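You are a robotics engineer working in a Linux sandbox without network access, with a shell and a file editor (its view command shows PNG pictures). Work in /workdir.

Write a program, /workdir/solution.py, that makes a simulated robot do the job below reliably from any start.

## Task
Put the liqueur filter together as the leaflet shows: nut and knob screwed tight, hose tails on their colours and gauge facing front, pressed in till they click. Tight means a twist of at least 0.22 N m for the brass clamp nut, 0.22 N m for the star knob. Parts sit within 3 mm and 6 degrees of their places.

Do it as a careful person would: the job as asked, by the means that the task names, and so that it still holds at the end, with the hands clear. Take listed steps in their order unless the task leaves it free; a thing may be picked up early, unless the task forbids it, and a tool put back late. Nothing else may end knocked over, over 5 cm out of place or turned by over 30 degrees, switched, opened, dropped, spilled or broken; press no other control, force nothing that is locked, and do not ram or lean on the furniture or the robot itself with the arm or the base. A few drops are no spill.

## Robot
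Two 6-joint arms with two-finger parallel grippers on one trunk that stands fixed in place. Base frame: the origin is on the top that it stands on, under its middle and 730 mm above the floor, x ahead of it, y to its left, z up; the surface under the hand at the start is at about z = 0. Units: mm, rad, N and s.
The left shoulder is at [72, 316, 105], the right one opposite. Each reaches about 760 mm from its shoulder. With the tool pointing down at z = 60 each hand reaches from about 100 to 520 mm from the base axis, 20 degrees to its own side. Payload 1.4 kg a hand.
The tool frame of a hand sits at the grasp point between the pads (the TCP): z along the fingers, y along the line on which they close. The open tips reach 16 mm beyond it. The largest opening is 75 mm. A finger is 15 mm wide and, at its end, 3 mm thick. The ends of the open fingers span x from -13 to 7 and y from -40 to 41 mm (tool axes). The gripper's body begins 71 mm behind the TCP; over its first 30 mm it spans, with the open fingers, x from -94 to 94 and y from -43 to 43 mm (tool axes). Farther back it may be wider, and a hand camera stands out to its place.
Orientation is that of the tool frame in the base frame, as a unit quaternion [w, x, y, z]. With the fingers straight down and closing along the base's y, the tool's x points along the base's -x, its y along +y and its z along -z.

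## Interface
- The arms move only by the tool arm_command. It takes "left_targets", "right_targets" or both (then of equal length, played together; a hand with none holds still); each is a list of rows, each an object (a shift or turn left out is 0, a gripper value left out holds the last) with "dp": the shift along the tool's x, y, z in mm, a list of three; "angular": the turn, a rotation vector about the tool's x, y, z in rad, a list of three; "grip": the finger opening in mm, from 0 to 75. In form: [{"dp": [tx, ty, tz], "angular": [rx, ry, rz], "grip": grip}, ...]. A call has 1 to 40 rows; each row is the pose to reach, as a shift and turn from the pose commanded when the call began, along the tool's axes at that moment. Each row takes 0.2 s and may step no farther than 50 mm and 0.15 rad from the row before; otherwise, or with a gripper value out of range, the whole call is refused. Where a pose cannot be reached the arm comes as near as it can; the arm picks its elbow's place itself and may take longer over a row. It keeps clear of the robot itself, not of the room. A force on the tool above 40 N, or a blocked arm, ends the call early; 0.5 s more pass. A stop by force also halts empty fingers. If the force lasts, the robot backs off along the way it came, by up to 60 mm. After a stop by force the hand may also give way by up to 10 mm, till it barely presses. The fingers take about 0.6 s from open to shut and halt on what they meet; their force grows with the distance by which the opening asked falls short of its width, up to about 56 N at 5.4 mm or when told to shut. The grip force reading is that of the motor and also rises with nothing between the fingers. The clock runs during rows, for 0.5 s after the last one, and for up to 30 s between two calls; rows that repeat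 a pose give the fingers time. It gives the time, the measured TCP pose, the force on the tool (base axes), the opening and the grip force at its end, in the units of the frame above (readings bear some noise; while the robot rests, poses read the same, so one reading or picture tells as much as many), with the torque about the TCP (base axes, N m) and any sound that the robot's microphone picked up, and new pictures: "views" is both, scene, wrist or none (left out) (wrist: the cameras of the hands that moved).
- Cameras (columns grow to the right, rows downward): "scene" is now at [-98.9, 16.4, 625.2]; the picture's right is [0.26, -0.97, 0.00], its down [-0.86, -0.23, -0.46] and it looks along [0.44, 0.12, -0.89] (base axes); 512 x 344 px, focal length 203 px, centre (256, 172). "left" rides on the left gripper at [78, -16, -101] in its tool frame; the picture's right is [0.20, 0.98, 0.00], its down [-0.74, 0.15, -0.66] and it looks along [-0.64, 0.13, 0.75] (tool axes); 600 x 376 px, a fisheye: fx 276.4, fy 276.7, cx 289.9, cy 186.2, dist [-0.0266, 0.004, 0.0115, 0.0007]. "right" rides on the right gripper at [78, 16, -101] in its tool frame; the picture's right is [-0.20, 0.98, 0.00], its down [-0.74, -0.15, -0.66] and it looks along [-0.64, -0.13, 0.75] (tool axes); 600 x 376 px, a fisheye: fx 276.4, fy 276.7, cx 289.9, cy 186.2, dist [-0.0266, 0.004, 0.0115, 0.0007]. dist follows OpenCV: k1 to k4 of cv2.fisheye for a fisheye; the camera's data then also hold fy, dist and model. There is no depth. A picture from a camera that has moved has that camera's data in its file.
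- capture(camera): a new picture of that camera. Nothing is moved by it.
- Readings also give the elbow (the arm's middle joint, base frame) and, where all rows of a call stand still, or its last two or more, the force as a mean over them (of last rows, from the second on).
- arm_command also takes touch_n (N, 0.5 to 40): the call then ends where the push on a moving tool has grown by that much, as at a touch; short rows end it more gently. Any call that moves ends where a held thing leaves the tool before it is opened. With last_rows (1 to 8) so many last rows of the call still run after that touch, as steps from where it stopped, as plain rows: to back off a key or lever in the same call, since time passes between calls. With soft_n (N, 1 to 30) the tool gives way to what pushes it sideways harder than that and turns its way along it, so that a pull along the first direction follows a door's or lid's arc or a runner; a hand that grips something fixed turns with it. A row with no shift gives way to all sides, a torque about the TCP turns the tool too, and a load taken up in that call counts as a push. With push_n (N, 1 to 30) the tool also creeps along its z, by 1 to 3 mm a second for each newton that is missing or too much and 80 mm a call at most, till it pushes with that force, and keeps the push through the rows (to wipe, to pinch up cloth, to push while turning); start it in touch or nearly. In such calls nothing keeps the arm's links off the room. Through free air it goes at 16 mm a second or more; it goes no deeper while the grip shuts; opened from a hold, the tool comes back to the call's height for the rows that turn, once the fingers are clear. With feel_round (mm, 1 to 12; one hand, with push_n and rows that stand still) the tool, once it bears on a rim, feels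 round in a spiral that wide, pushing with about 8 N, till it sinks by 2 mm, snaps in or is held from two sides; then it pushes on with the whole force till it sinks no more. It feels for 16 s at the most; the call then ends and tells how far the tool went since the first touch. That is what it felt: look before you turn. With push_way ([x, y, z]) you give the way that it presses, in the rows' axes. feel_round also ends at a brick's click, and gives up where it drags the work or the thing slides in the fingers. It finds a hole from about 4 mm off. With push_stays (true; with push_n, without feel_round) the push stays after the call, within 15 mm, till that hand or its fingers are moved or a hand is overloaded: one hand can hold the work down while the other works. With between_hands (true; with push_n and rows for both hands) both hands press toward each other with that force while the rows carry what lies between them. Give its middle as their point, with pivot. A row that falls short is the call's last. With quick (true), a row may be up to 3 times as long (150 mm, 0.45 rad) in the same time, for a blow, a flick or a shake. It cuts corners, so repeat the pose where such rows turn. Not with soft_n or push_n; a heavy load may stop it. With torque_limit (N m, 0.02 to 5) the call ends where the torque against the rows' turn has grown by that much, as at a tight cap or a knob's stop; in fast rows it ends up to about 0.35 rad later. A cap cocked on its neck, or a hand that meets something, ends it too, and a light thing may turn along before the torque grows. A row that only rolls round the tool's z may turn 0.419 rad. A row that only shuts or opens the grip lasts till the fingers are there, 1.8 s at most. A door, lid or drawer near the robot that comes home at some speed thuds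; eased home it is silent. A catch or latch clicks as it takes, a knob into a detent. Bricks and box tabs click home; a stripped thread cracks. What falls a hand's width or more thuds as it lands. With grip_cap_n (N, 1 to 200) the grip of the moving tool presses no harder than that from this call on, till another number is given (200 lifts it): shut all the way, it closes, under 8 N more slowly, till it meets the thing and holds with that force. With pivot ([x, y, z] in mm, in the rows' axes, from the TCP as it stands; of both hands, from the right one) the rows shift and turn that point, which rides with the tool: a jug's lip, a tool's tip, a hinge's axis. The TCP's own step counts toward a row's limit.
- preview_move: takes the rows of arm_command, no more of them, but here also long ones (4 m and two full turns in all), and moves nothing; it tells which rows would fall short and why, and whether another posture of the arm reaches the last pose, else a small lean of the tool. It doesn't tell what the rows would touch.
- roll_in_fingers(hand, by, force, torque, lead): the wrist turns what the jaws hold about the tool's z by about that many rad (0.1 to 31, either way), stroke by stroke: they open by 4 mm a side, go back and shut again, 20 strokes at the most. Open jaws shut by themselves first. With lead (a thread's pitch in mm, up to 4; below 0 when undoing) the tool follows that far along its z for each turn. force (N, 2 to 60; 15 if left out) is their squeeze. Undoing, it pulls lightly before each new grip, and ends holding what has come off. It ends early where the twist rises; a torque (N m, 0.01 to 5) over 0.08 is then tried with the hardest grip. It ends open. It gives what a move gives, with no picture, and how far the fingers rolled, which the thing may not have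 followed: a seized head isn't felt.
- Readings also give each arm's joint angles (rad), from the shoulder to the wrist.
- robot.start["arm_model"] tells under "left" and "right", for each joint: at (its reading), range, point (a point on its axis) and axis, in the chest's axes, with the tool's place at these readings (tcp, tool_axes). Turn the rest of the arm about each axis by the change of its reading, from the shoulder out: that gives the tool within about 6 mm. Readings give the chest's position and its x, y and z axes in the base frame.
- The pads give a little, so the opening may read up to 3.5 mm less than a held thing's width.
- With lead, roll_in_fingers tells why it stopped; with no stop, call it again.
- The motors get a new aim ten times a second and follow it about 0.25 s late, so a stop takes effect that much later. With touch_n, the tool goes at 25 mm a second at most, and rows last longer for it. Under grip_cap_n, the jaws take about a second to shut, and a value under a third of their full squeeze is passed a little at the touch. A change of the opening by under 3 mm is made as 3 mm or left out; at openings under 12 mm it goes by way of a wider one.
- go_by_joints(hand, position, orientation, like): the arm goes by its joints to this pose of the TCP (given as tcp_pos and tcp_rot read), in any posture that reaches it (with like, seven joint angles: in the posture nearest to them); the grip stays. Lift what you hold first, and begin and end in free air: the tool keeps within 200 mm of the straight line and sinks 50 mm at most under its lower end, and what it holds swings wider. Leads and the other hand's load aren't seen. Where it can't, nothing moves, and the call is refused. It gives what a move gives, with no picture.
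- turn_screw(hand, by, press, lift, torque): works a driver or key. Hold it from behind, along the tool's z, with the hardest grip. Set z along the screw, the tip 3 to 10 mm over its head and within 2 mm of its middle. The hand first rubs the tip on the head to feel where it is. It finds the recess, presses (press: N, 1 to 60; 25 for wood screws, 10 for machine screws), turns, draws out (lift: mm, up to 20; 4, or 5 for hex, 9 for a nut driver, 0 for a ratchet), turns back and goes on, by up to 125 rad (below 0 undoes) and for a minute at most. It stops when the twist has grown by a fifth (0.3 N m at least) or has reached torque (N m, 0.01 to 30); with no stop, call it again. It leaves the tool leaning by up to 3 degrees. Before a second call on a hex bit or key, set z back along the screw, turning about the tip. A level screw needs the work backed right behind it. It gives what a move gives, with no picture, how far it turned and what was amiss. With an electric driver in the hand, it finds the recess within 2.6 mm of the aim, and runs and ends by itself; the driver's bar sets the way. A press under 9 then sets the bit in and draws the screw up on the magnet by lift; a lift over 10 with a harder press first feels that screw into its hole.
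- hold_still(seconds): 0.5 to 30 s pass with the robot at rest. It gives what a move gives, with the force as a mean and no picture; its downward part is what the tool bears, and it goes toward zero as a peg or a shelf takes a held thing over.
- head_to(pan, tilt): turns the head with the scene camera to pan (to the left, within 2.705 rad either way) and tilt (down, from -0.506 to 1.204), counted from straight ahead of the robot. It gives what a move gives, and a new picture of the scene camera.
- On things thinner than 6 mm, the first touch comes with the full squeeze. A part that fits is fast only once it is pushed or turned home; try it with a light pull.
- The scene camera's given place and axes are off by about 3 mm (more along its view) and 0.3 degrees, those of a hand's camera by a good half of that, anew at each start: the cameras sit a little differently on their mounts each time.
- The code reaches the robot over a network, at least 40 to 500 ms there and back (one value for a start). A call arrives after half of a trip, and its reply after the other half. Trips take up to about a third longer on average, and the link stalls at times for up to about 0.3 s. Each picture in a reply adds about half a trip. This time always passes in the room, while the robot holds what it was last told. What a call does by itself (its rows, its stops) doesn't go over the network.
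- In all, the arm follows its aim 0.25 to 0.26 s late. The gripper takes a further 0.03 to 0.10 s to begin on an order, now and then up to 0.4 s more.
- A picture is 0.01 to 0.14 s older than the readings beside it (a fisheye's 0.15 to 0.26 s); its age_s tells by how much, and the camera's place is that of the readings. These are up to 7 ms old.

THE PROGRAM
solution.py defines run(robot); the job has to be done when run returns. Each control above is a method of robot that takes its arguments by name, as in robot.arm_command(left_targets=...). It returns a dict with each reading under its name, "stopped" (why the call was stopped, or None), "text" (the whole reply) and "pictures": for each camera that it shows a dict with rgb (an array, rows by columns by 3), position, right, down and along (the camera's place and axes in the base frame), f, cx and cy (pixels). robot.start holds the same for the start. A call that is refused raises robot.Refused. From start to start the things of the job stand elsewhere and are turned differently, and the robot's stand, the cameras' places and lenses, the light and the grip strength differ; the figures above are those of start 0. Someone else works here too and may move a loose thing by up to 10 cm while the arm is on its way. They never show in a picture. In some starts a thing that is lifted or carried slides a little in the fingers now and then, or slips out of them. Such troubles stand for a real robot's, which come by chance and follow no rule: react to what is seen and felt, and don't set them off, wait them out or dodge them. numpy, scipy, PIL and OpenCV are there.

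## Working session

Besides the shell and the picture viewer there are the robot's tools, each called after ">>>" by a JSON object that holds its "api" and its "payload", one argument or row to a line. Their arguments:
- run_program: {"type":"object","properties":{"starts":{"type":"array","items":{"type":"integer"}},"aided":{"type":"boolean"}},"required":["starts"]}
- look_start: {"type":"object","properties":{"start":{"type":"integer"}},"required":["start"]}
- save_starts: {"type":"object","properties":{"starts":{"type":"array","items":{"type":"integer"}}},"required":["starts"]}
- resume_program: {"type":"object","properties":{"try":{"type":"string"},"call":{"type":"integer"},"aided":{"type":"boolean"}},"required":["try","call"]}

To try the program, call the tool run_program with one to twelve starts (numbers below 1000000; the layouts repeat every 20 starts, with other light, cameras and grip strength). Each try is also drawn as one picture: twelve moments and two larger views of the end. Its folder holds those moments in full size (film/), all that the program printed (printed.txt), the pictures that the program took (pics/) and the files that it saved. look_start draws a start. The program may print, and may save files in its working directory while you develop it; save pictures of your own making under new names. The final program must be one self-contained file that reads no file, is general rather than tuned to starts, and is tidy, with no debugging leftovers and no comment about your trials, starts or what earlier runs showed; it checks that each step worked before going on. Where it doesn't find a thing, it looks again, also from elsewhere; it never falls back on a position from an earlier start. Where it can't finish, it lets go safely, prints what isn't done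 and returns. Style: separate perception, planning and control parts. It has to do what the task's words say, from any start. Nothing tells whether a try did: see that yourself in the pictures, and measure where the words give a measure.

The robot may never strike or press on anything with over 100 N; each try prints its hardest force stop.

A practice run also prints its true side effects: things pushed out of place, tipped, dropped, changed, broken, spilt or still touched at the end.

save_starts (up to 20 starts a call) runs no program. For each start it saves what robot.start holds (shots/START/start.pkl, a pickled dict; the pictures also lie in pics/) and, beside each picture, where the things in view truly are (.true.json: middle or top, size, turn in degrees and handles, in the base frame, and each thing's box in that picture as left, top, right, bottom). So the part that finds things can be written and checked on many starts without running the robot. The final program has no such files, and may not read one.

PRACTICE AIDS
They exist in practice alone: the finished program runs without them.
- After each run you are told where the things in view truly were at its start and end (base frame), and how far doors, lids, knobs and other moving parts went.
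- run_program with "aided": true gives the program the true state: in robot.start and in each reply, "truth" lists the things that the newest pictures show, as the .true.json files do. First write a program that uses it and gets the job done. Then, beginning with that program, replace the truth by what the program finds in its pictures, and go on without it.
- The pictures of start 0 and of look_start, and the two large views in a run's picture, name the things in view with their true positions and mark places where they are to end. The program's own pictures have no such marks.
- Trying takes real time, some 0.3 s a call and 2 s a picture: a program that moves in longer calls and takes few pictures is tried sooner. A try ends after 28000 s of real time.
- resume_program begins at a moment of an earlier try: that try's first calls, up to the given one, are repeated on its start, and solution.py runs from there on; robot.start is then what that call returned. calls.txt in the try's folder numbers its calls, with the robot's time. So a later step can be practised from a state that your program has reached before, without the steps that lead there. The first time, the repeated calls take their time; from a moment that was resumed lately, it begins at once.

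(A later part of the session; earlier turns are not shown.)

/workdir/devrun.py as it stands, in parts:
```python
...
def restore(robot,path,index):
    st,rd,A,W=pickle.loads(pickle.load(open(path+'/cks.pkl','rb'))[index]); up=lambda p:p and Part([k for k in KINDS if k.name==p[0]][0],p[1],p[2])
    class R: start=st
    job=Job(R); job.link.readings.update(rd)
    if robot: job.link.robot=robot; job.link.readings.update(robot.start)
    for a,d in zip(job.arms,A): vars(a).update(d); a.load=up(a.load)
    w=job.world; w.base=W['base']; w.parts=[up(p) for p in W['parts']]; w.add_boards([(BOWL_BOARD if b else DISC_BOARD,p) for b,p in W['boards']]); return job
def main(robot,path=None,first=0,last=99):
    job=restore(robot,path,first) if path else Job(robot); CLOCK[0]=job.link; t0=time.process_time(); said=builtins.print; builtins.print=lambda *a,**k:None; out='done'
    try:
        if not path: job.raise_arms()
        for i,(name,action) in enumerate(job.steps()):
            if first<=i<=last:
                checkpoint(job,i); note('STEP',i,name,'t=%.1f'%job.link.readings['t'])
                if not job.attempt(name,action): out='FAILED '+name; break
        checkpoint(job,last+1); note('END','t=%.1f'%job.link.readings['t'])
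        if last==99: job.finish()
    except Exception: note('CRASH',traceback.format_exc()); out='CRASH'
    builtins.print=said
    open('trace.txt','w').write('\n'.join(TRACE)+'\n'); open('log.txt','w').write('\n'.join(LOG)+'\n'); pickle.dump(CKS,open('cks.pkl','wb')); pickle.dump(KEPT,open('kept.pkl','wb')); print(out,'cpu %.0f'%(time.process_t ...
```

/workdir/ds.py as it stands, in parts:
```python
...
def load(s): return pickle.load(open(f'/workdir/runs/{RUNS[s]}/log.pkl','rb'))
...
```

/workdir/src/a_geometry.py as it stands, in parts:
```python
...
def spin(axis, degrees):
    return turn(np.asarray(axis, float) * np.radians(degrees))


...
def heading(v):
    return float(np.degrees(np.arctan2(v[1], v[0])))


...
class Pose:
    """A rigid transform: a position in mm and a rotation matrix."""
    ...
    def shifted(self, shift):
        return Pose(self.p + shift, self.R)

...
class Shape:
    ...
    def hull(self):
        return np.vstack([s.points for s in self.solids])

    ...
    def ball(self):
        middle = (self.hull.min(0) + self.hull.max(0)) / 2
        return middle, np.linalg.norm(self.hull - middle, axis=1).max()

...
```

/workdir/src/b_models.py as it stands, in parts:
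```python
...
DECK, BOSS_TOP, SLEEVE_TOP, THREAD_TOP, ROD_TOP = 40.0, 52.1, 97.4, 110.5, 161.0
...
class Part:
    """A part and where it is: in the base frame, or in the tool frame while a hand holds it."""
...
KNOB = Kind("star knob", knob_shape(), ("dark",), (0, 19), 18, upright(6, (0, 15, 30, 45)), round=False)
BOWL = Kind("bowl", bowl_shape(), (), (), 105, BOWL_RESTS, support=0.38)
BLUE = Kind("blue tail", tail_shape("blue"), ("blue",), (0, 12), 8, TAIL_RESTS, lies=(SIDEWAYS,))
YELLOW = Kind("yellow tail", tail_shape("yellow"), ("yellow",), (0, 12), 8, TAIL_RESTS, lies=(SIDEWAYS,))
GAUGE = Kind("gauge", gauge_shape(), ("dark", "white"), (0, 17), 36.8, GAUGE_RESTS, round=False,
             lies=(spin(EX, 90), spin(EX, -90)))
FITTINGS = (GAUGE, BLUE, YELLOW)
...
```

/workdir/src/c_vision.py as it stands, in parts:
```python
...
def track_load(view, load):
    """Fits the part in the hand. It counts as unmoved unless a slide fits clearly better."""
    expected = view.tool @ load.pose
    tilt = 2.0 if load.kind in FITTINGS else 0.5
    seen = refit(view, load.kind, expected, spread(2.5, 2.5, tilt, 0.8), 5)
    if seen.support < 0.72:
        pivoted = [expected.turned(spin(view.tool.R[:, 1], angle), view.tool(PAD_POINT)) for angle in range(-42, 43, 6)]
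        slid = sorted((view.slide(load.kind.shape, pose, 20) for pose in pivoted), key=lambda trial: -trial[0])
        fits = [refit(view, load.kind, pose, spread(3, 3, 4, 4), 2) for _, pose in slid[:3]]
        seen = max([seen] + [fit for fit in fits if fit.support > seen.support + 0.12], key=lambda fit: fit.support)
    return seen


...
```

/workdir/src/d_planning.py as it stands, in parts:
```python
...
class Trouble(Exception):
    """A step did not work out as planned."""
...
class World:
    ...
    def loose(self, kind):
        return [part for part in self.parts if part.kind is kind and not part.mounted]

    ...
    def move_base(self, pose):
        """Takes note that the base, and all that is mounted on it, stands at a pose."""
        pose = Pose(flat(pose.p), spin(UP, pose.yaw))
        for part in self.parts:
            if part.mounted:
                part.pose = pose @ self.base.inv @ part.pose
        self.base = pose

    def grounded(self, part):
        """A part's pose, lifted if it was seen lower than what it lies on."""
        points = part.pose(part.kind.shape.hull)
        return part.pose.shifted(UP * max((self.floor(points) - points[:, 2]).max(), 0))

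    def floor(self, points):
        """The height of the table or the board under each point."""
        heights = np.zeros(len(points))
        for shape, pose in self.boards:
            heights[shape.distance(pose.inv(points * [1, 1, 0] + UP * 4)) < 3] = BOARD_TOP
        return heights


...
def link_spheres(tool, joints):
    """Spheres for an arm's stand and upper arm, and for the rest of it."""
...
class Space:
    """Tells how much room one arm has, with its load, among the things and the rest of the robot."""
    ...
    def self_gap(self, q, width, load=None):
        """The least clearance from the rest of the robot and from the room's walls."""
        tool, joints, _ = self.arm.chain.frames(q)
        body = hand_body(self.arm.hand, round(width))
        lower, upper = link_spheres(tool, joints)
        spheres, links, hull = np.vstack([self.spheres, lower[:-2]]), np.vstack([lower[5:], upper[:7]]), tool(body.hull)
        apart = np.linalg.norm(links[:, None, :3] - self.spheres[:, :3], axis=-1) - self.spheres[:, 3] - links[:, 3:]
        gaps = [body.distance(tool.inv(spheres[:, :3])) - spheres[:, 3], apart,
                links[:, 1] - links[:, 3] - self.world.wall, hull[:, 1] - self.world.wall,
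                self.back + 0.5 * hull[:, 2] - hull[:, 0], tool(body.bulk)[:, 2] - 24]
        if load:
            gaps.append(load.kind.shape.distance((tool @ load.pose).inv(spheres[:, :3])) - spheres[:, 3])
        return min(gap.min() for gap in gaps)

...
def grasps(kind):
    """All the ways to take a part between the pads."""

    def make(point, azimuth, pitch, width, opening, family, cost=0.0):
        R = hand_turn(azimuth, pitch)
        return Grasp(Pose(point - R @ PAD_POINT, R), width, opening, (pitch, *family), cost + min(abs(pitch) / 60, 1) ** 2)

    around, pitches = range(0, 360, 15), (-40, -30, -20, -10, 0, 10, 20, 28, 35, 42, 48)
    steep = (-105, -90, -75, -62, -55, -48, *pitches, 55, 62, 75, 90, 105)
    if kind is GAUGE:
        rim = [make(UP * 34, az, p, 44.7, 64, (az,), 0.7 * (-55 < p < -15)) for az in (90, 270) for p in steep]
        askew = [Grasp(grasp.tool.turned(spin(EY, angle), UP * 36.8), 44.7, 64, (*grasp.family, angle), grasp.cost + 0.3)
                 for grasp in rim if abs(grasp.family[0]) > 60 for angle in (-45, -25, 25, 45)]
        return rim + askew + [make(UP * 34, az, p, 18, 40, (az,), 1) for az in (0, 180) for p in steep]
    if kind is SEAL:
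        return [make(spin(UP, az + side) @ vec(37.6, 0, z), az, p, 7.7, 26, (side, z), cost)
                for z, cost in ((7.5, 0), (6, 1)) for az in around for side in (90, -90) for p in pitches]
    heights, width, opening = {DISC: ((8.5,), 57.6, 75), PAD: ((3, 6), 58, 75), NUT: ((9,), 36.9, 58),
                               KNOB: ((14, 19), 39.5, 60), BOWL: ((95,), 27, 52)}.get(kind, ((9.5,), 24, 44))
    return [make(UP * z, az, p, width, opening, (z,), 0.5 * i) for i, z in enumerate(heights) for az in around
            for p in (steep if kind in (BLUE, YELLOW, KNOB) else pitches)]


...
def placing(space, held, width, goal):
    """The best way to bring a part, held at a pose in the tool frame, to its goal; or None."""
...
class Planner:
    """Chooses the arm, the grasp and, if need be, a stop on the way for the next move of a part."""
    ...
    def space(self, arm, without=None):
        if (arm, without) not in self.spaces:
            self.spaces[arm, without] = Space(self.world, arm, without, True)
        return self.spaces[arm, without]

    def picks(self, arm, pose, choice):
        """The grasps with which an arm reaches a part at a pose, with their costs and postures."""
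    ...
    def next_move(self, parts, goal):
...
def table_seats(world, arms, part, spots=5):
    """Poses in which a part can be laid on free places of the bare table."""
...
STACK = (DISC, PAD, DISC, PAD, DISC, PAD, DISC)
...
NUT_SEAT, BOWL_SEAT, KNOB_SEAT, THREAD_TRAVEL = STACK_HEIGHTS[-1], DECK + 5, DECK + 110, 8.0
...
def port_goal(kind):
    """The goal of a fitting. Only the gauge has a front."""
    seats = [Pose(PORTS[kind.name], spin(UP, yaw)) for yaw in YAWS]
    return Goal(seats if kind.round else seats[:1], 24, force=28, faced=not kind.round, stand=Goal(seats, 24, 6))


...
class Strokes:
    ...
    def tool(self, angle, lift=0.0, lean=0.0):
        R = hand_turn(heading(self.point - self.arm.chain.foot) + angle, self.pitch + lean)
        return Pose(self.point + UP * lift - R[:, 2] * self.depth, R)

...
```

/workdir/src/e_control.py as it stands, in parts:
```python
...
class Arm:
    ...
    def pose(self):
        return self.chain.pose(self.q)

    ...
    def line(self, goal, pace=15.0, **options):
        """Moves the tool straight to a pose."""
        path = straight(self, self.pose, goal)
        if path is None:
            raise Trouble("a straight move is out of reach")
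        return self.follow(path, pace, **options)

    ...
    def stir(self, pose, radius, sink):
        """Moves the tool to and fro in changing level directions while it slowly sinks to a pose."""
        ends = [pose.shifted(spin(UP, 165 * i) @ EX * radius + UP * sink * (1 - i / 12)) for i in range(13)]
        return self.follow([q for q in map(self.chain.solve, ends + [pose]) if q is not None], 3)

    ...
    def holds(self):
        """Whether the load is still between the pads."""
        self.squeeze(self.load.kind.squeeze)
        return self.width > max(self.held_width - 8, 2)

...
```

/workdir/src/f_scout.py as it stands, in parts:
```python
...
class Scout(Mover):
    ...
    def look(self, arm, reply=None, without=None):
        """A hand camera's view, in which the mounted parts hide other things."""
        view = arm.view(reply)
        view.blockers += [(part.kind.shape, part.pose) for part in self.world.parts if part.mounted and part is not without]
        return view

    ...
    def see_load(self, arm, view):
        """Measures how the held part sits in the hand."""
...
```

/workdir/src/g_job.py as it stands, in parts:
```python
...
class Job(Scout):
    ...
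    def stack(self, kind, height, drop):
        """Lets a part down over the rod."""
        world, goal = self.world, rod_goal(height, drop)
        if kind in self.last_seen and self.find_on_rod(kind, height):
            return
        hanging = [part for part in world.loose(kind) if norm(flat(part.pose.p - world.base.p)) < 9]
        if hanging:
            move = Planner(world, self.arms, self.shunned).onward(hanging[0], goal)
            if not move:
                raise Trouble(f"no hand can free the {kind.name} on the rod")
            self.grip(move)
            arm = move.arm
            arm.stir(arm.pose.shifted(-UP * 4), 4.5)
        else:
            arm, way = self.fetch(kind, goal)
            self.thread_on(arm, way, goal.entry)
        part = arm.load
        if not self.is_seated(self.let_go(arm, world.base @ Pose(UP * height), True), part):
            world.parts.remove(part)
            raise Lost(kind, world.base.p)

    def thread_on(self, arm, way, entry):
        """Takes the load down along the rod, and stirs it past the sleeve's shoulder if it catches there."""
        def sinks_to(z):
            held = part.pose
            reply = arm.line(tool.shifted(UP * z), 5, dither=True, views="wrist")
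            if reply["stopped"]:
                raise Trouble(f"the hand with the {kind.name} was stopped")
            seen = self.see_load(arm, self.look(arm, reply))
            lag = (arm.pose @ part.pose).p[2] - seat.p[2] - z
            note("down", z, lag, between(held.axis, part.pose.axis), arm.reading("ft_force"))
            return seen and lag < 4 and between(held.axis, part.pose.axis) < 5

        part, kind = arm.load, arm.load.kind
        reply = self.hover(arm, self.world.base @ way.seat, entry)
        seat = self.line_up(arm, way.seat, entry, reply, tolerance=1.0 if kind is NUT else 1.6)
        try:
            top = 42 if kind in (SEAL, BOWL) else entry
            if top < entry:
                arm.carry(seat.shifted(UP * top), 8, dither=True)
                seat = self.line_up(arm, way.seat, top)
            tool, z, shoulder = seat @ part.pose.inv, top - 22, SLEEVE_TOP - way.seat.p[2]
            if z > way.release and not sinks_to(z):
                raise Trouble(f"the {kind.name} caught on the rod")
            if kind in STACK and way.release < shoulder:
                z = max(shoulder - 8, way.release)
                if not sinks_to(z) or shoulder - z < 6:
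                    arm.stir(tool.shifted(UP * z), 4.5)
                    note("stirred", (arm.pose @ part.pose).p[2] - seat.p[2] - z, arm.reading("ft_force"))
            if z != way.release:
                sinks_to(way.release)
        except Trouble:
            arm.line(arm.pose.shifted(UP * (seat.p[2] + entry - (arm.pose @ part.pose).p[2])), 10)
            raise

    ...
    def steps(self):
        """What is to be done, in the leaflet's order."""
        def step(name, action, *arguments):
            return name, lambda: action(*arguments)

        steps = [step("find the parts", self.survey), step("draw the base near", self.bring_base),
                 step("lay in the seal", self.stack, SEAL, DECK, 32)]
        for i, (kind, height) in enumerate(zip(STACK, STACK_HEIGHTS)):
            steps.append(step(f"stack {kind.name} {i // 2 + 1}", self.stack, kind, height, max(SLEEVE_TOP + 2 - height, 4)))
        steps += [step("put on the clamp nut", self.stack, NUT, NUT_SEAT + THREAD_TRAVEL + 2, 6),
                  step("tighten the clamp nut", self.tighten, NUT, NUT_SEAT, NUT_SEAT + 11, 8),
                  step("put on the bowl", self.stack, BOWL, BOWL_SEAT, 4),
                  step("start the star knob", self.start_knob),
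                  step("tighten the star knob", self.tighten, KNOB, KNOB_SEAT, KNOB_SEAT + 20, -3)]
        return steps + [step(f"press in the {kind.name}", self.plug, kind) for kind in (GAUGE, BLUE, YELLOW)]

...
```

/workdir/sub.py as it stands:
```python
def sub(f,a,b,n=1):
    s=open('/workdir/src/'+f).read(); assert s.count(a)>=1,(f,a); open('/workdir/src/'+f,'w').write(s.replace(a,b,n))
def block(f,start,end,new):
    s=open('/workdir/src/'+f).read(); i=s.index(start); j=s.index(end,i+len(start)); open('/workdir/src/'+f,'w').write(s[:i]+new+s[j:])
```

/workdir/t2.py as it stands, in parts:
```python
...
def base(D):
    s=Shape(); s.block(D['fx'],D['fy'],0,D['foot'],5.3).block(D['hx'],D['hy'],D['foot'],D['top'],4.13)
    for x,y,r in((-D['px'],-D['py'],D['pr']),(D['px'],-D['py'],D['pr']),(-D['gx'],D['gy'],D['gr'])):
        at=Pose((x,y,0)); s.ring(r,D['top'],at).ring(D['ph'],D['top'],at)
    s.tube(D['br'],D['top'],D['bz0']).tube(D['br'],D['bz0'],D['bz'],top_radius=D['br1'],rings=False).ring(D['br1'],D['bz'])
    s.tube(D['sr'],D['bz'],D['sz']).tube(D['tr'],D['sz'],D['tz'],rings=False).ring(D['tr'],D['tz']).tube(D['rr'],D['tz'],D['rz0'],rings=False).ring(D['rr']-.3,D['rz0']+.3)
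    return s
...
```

```bash
cd /workdir && python3 - <<'E'
from sub import *
sub('c_vision.py','tilt = 2.0 if','tilt = 1.2 if')
sub('g_job.py','arm.stir(arm.pose.shifted(-UP * 4), 4.5)','arm.stir(arm.pose.shifted(-UP * 4), 4, 4)')
block('g_job.py','            tool, z, shoulder =','        except Trouble:','''            tool, shoulder = seat @ part.pose.inv, SLEEVE_TOP - way.seat.p[2]
            if top - 22 > way.release and not sinks_to(top - 22):
                raise Trouble(f"the {kind.name} caught on the rod")
            if kind in STACK and way.release < shoulder:
                arm.line(tool.shifted(UP * (shoulder + 4)), 5, dither=True)
                arm.stir(tool.shifted(UP * max(shoulder - 4, way.release)), 4, min(7, shoulder + 3 - way.release))
            sinks_to(way.release)
''')
sub('g_job.py','and stirs it past the sleeve\'s shoulder if it catches there.','stirring it past the sleeve\'s shoulder, where it could catch.')
sub('g_job.py','''            if reply["stopped"]:
                raise Trouble(f"the hand with the {kind.name} was stopped")
            seen = self.see_load''','''            if reply["stopped"] and not arm.holds():
                raise Trouble(f"the {kind.name} slipped out of the hand")
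            seen = self.see_load''')
sub('g_job.py','for kind in (GAUGE, BLUE, YELLOW)]','for kind in FITTINGS]')
sub('g_job.py','seen = self.see_load(arm, self.look(arm, reply))\n            lag','seen = self.see_load(arm, self.look(arm, reply))\n            lag')
s=open('devrun.py').read()
s=s.replace("def main(robot,path=None,first=0,last=99):","def main(robot,path=None,first=0,last=99,skip=()):").replace("            if first<=i<=last:\n","""            if i in skip:
                if i==14: ghost(job)
            elif first<=i<=last:
""").replace("def main(","""def ghost(job):
    w=job.world
    for k,z in ((BOWL,BOWL_SEAT),(KNOB,KNOB_SEAT)): w.parts.append(Part(k,w.base@Pose(UP*z),True))
def main(""")
open('devrun.py','w').write(s)
E
sed -n '/def view(self/,/def squeeze/p' src/e_control.py; cat > t33.py <<'E'
import devrun,time; from devrun import *
job=restore(None,'runs/037_start5',15); w=job.world
for kind in FITTINGS:
  t=time.time(); goal=port_goal(kind)
  for k in range(4):
    part=w.loose(kind)[0]; P=Planner(w,job.arms,[]); m=P.next_move([part],goal)
    way=placing(P.space(m.arm,part),m.grasp.tool.inv,m.grasp.width,m.goal)
    print(kind.name,m.arm.hand,round(m.cost,2),m.grasp.family,'direct' if m.goal is goal else 'stand' if m.goal.on_base else 'table',way.seat.p,round(heading(way.seat.axis)),round(way.seat.yaw),round(time.time()-t,1))
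    part.pose=w.base@way.seat if m.goal.on_base else way.seat
    if m.goal is goal: part.mounted=True; break
E
python3 t33.py
```

```text
    def view(self, reply=None):
        """The hand camera's picture from a reply, or a new one, with the camera at its true place."""
        reply = reply or self.link.call("capture", camera=self.hand)
        picture = reply["pictures"][self.hand]
        return self.view_at(picture, self.true_joints(camera_pose(picture) @ self.given_mount.inv) - self.offset, self.width)

    def view_at(self, picture, angles, width=75):
        tool = self.chain.pose(angles + self.offset)
        return View(picture, tool @ self.mount, [(hand_shape(self.hand, round(width)), tool)], tool, self, angles)

    def squeeze(self, force):
gauge right 7.68 (-90, 270, -25) table [433.2 -65.9   9.3] -170 100 6.6
gauge right 2.96 (-55, 270) stand [-80.  28.  40.] 0 -90 7.1
gauge right 6.35 (-55, 270) table [430.4 -58.2   9.3] -150 120 13.8
gauge right 2.91 (-55, 270) stand [-80.  28.  40.] 0 -90 14.0Traceback (most recent call last):
  File "/workdir/t33.py", line 6, in <module>
    part=w.loose(kind)[0]; P=Planner(w,job.arms,[]); m=P.next_move([part],goal)
                                                       ~~~~~~~~~~~^^^^^^^^^^^^^
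  File "/workdir/src/d_planning.py", line 440, in next_move
    raise Trouble(f"no hand can bring the {parts[0].kind.name} to its place")
d_planning.Trouble: no hand can bring the blue tail to its place
```

```bash
cd /workdir && for s in 5 9; do sed -n '/STEP 1 /,/STEP 2 /p' runs/037_start$s/log.txt | cut -c1-140; done; python3 - <<'E'
import devrun; from devrun import *
for i in (2,11,12,14,15):
    w=restore(None,'runs/037_start5',i).world; print(i,w.base.p,round(w.base.yaw))
T=pickle.load(open('/workdir/truth0.pkl','rb'))
print([(s,*[(x['centre'][:2],x['yaw']) for x in T[s] if x['name']=='filter base']) for s in range(20)])
E
```

```text
   81 STEP 1 draw the base near t=81.0
   81 spot [407.9  -5.1   0. ] 78.44 [167.9  -5.1   0. ] 88.48
  115 base 0.79 0.75 [ 0.1  0.4  0.2  0.   0.3 -0.1] #19
  132 haul [-14.   0.   0.] [ 7.5 -3.1 -4.4  0.3  0.7 -3.5] 15.30 [17.6, 0.2, -0.5]
  134 haul [-16.2   0.9   0. ] [ 3.5 -4.  -4.9 -0.3  1.3 -3.4] 15.60 [19.0, -1.4, -0.9]
  137 haul [-17.3   2.1   0. ] [-0.  -1.6 -4.1  0.2  1.4 -2.6] 15.60 [18.3, -0.5, 0.1]
  139 haul [-17.3   2.6   0. ] [-1.3 -1.6 -3.6  0.2  1.6 -2.5] 15.60 [17.2, 0.7, 0.4]
  150 located 0.72 [182.7   1.8  -0.1] 40.09
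  150 spot [182.7   1.8   0. ] 40.09 [162.7 -28.2   0. ] 1.99
  156 base 0.75 0.69 [-1.8 -1.   2.1  0.4  0.7 -0.2] #20
  168 haul [ -7.7 -11.7   0. ] [ 2.2  4.9 -2.2  1.  -0.5  0.1] 15.60 [11.5, 16.2, -0.1]
  179 located 0.73 [169.7 -16.8  -0.1] 38.91
  179 spot [169.7 -16.8   0. ] 38.91 [159.7 -26.8   0. ] 0.37
  179 STEP 2 lay in the seal t=178.9
  160 STEP 1 draw the base near t=159.7
  160 spot [351.7  -3.8   0. ] -87.91 [151.7 -13.8   0. ] 33.99
  186 base 0.76 0.85 [0.2 1.5 0.9 0.2 0.3 0.1] #19
  202 haul [-14.   -0.8   0. ] [ 4.6 -0.3 -2.   1.   0.3 -2. ] 15.40 [17.9, 0.1, 0.2]
  205 haul [-15.4  -0.8   0. ] [ 5.9 -0.8 -2.2  1.3  0.3 -3. ] 15.40 [18.1, 0.6, 1.0]
  207 haul [-17.1  -0.5   0. ] [ 2.8 -1.2 -2.   1.1  0.8 -3. ] 15.40 [17.2, 0.9, -0.5]
  210 haul [-18.   -0.2   0. ] [ 1.4 -0.4 -1.9  0.6  1.3 -2.4] 15.40 [15.9, 0.9, 0.1]
  222 located 0.80 [165.3 -10.    0.1] -89.88
  222 spot [165.3 -10.    0. ] -89.88 [145.3 -10.    0. ] 0.20
  222 STEP 2 lay in the seal t=221.7
2 [169.7 -16.8   0. ] 39
11 [167.4 -22.    0. ] 38
12 [168. -21.   0.] 39
14 [167.4 -22.6   0. ] 39
15 [168.9 -20.1   0. ] 39
[(0, ([303.0, 155.0], -98.0)), (1, ([295.0, 116.0], 175.0)), (2, ([307.0, -180.0], -17.0)), (3, ([292.0, 146.0], 26.0)), (4, ([358.0, 9.0], -172.0)), (5, ([407.0, -4.0], 78.0)), (6, ([304.0, 140.0], -164.0)), (7, ([354.0, -78.0], -91.0)), (8, ([340.0, -209.0], 3.0)), (9, ([351.0, -2.0], -88.0)), (10, ([358.0, -4.0], -10.0)), (11, ([340.0, -11.0], 19.0)), (12, ([291.0, 104.0], -77.0)), (13, ([394.0, -189.0], 95.0)), (14, ([360.0, -14.0], -87.0)), (15, ([308.0, -175.0], 176.0)), (16, ([342.0, -195.0], 45.0)), (17, ([291.0, 148.0], 136.0)), (18, ([348.0, -39.0], -90.0)), (19, ([301.0, 168.0], 1.0))]
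```

```bash
cd /workdir && cat > t34.py <<'E'
import devrun,time; from devrun import *
job=restore(None,'runs/037_start5',15); w=job.world; part=w.loose(BLUE)[0]; print(part.pose.p,part.pose.axis)
P=Planner(w,job.arms,[])
for arm in job.arms:
    print(arm.hand,'picks',sorted({g.family[0] for c,g,qs in P.picks(arm,w.grounded(part),grasps(BLUE)) if min(P.space(arm).gap(q,g.opening) for q in qs[:2])>2}))
    for k in FITTINGS:
        goal=port_goal(k); fam={g.family:g for g in grasps(BLUE)}
        print(' ',k.name,w.base(goal.seats[0].p),[(f[0],round(x.cost,1)) for f,g in fam.items() if abs(f[0])>40 for x in [placing(P.space(arm,part),g.tool.inv,24,goal.stand)] if x])
seats=table_seats(w,job.arms,part); print({tuple(s(BLUE.shape.ball[0]).round()) for s in seats})
for arm in job.arms:
    print(arm.hand,sorted({g.family[0] for s in seats[::2] for c,g,qs in P.picks(arm,s,[g for g in grasps(BLUE) if 40<abs(g.family[0])<70]) if min(P.space(arm,part).gap(q,g.opening) for q in qs[:2])>2}))
E
python3 t34.py
```

```text
[ 284.2 -184.9   16. ] [-0.6  0.8 -0.1]
left picks [-75]
  gauge [ 89.  -48.3  40. ] [(42, np.float64(0.2)), (48, np.float64(0.1)), (55, np.float64(0.1))]
  blue tail [121.5 -88.9  40. ] [(42, np.float64(0.9))]
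  yellow tail [246.3  11.2  40. ] [(-48, np.float64(0.3)), (42, np.float64(0.1)), (48, np.float64(0.1)), (55, np.float64(0.8))]
right picks [-105, -90, -75, 90, 105]
  gauge [ 89.  -48.3  40. ] [(-48, np.float64(1.0)), (42, np.float64(0.1)), (48, np.float64(0.2)), (55, np.float64(0.3))]
  blue tail [121.5 -88.9  40. ] [(-48, np.float64(0.4)), (42, np.float64(0.3)), (48, np.float64(0.3)), (55, np.float64(1.2))]
  yellow tail [246.3  11.2  40. ] [(-48, np.float64(0.3)), (42, np.float64(0.4)), (48, np.float64(0.7)), (55, np.float64(0.4))]
{(np.float64(380.0), np.float64(-20.0), np.float64(12.0)), (np.float64(270.0), np.float64(-100.0), np.float64(12.0)), (np.float64(410.0), np.float64(-90.0), np.float64(12.0)), (np.float64(350.0), np.float64(70.0), np.float64(12.0)), (np.float64(340.0), np.float64(-80.0), np.float64(12.0))}
left [-62, -55, 62]
right [-62, -55, 62]
```

```bash
cd /workdir && python3 - <<'E'
from sub import *
sub('d_planning.py','''                self.back + 0.5 * hull[:, 2] - hull[:, 0], tool(body.bulk)[:, 2] - 24]''','''                self.back + 0.5 * hull[:, 2] - hull[:, 0], bulk[:, 2] - 4 - 1.8 * self.world.floor(bulk)]''')
sub('d_planning.py','''        lower, upper = link_spheres(tool, joints)
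        spheres, links,''','''        (lower, upper), bulk = link_spheres(tool, joints), tool(body.bulk)
        spheres, links,''')
sub('d_planning.py','steep = (-105, -90, -75, -62, -55, -48, *pitches, 55, 62, 75, 90, 105)','steep = (-105, -90, -75, -62, -56, -52, -48, *pitches, 55, 59, 62, 75, 90, 105)')
E
python3 t34.py | cut -c1-250 | sed 's/np.float64//g'; cat > t35.py <<'E'
import devrun,time; from devrun import *
job=restore(None,'runs/037_start5',15); w=job.world; w.parts=[p for p in w.parts if p.mounted and p.kind in (BOWL,KNOB)]
def press_cost(kind,x,y,yaw):
    w.move_base(Pose((x,y,0),spin(UP,yaw))); goal=port_goal(kind); best=9.9
    for arm in job.arms:
        sp=Space(w,arm,other_parked=True)
        for g in {g.family:g for g in grasps(kind) if -25<g.family[0]<40 and g.cost<1}.values():
            p=placing(sp,g.tool.inv,g.width,goal)
            if p: best=min(best,p.cost+g.cost)
    return best
for x,y in ((150,0),(170,-20),(190,0),(210,0),(230,0),(160,-80),(200,-60),(300,150),(300,100)):
    t=time.time(); print(x,y,np.array([press_cost(GAUGE,x,y,a) for a in range(0,360,20)]),round(time.time()-t,1))
for x,y in ((150,0),(190,0),(230,0)):
    t=time.time(); print(x,y,np.array([press_cost(BLUE,x,y,a) for a in range(0,360,20)]),round(time.time()-t,1))
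E
python3 t35.py
```

```text
[ 284.2 -184.9   16. ] [-0.6  0.8 -0.1]
left picks [-75]
  gauge [ 89.  -48.3  40. ] [(42, (0.2)), (48, (0.1)), (55, (0.1)), (59, (0.1)), (62, (0.2))]
  blue tail [121.5 -88.9  40. ] [(42, (0.9))]
  yellow tail [246.3  11.2  40. ] [(-56, (0.7)), (-52, (0.4)), (-48, (0.3)), (42, (0.1)), (48, (0.1)), (55, (0.8)), (59, (0.3)), (62, (0.2))]
right picks [-105, -90, -75, 90, 105]
  gauge [ 89.  -48.3  40. ] [(-56, (0.8)), (-52, (0.7)), (-48, (1.0)), (42, (0.1)), (48, (0.2)), (55, (0.3)), (59, (0.3)), (62, (0.3))]
  blue tail [121.5 -88.9  40. ] [(-56, (0.5)), (-52, (0.5)), (-48, (0.4)), (42, (0.3)), (48, (0.3)), (55, (1.2)), (59, (0.4)), (62, (0.4))]
  yellow tail [246.3  11.2  40. ] [(-56, (0.6)), (-52, (0.4)), (-48, (0.3)), (42, (0.4)), (48, (0.7)), (55, (0.4)), (59, (0.3)), (62, (0.2))]
{((380.0), (-20.0), (12.0)), ((270.0), (-100.0), (12.0)), ((410.0), (-90.0), (12.0)), ((350.0), (70.0), (12.0)), ((340.0
left [-62, -56, -52, -48, 48, 55, 59, 62]
right [-62, -56, -52, -48, 48, 55, 59, 62]
150 0 [2.3 9.9 9.9 9.9 9.9 1.9 2.1 2.3 2.3 2.3 2.2 2.1 2.2 1.9 2.  2.  1.9 9.9] 1.2
170 -20 [2.3 9.9 9.9 9.9 2.3 1.9 2.2 2.3 2.3 2.2 2.1 2.1 2.3 2.1 2.  2.  2.  2.2] 1.1
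190 0 [2.3 2.3 2.3 9.9 9.9 2.  2.2 2.3 2.3 2.3 2.2 2.2 2.5 2.2 2.  2.1 1.9 2.1] 1.1
210 0 [2.3 2.3 2.  9.9 2.2 2.  2.2 2.3 2.3 2.3 2.2 2.2 2.9 2.5 2.  2.1 2.  2.1] 1.1
230 0 [2.2 2.3 2.  2.1 2.  2.1 2.3 2.3 2.3 2.3 2.2 2.3 9.9 9.9 2.  2.1 2.  2. ] 1.1
160 -80 [2.  9.9 9.9 9.9 2.  9.9 9.9 9.9 9.9 2.1 2.  2.1 2.2 2.1 2.2 2.1 2.1 2.3] 0.9
200 -60 [2.3 1.9 9.9 2.  1.9 2.  9.9 9.9 2.2 2.1 2.1 2.1 2.3 2.5 2.1 2.1 2.  2.2] 1.0
300 150 [1.9 9.9 9.9 2.2 2.2 2.1 2.1 2.3 2.5 2.7 9.9 9.9 9.9 9.9 2.2 1.9 1.9 2.1] 0.8
300 100 [2.  9.9 2.3 2.3 2.2 2.1 2.2 2.6 2.6 2.6 2.5 9.9 9.9 9.9 2.3 1.9 2.  1.9] 0.9
150 0 [9.9 1.8 1.8 1.8 1.9 1.8 1.8 1.7 1.8 1.7 1.7 1.8 1.9 1.9 1.8 1.8 2.9 9.9] 13.6
190 0 [1.8 1.8 1.8 2.  1.9 1.8 1.8 1.8 1.8 1.8 1.8 1.8 1.9 2.  1.8 1.8 1.8 1.8] 15.3
230 0 [1.8 1.8 1.9 2.1 1.9 1.8 1.8 1.8 1.9 1.8 1.8 1.8 1.9 2.  2.  1.8 1.8 1.8] 16.7
```

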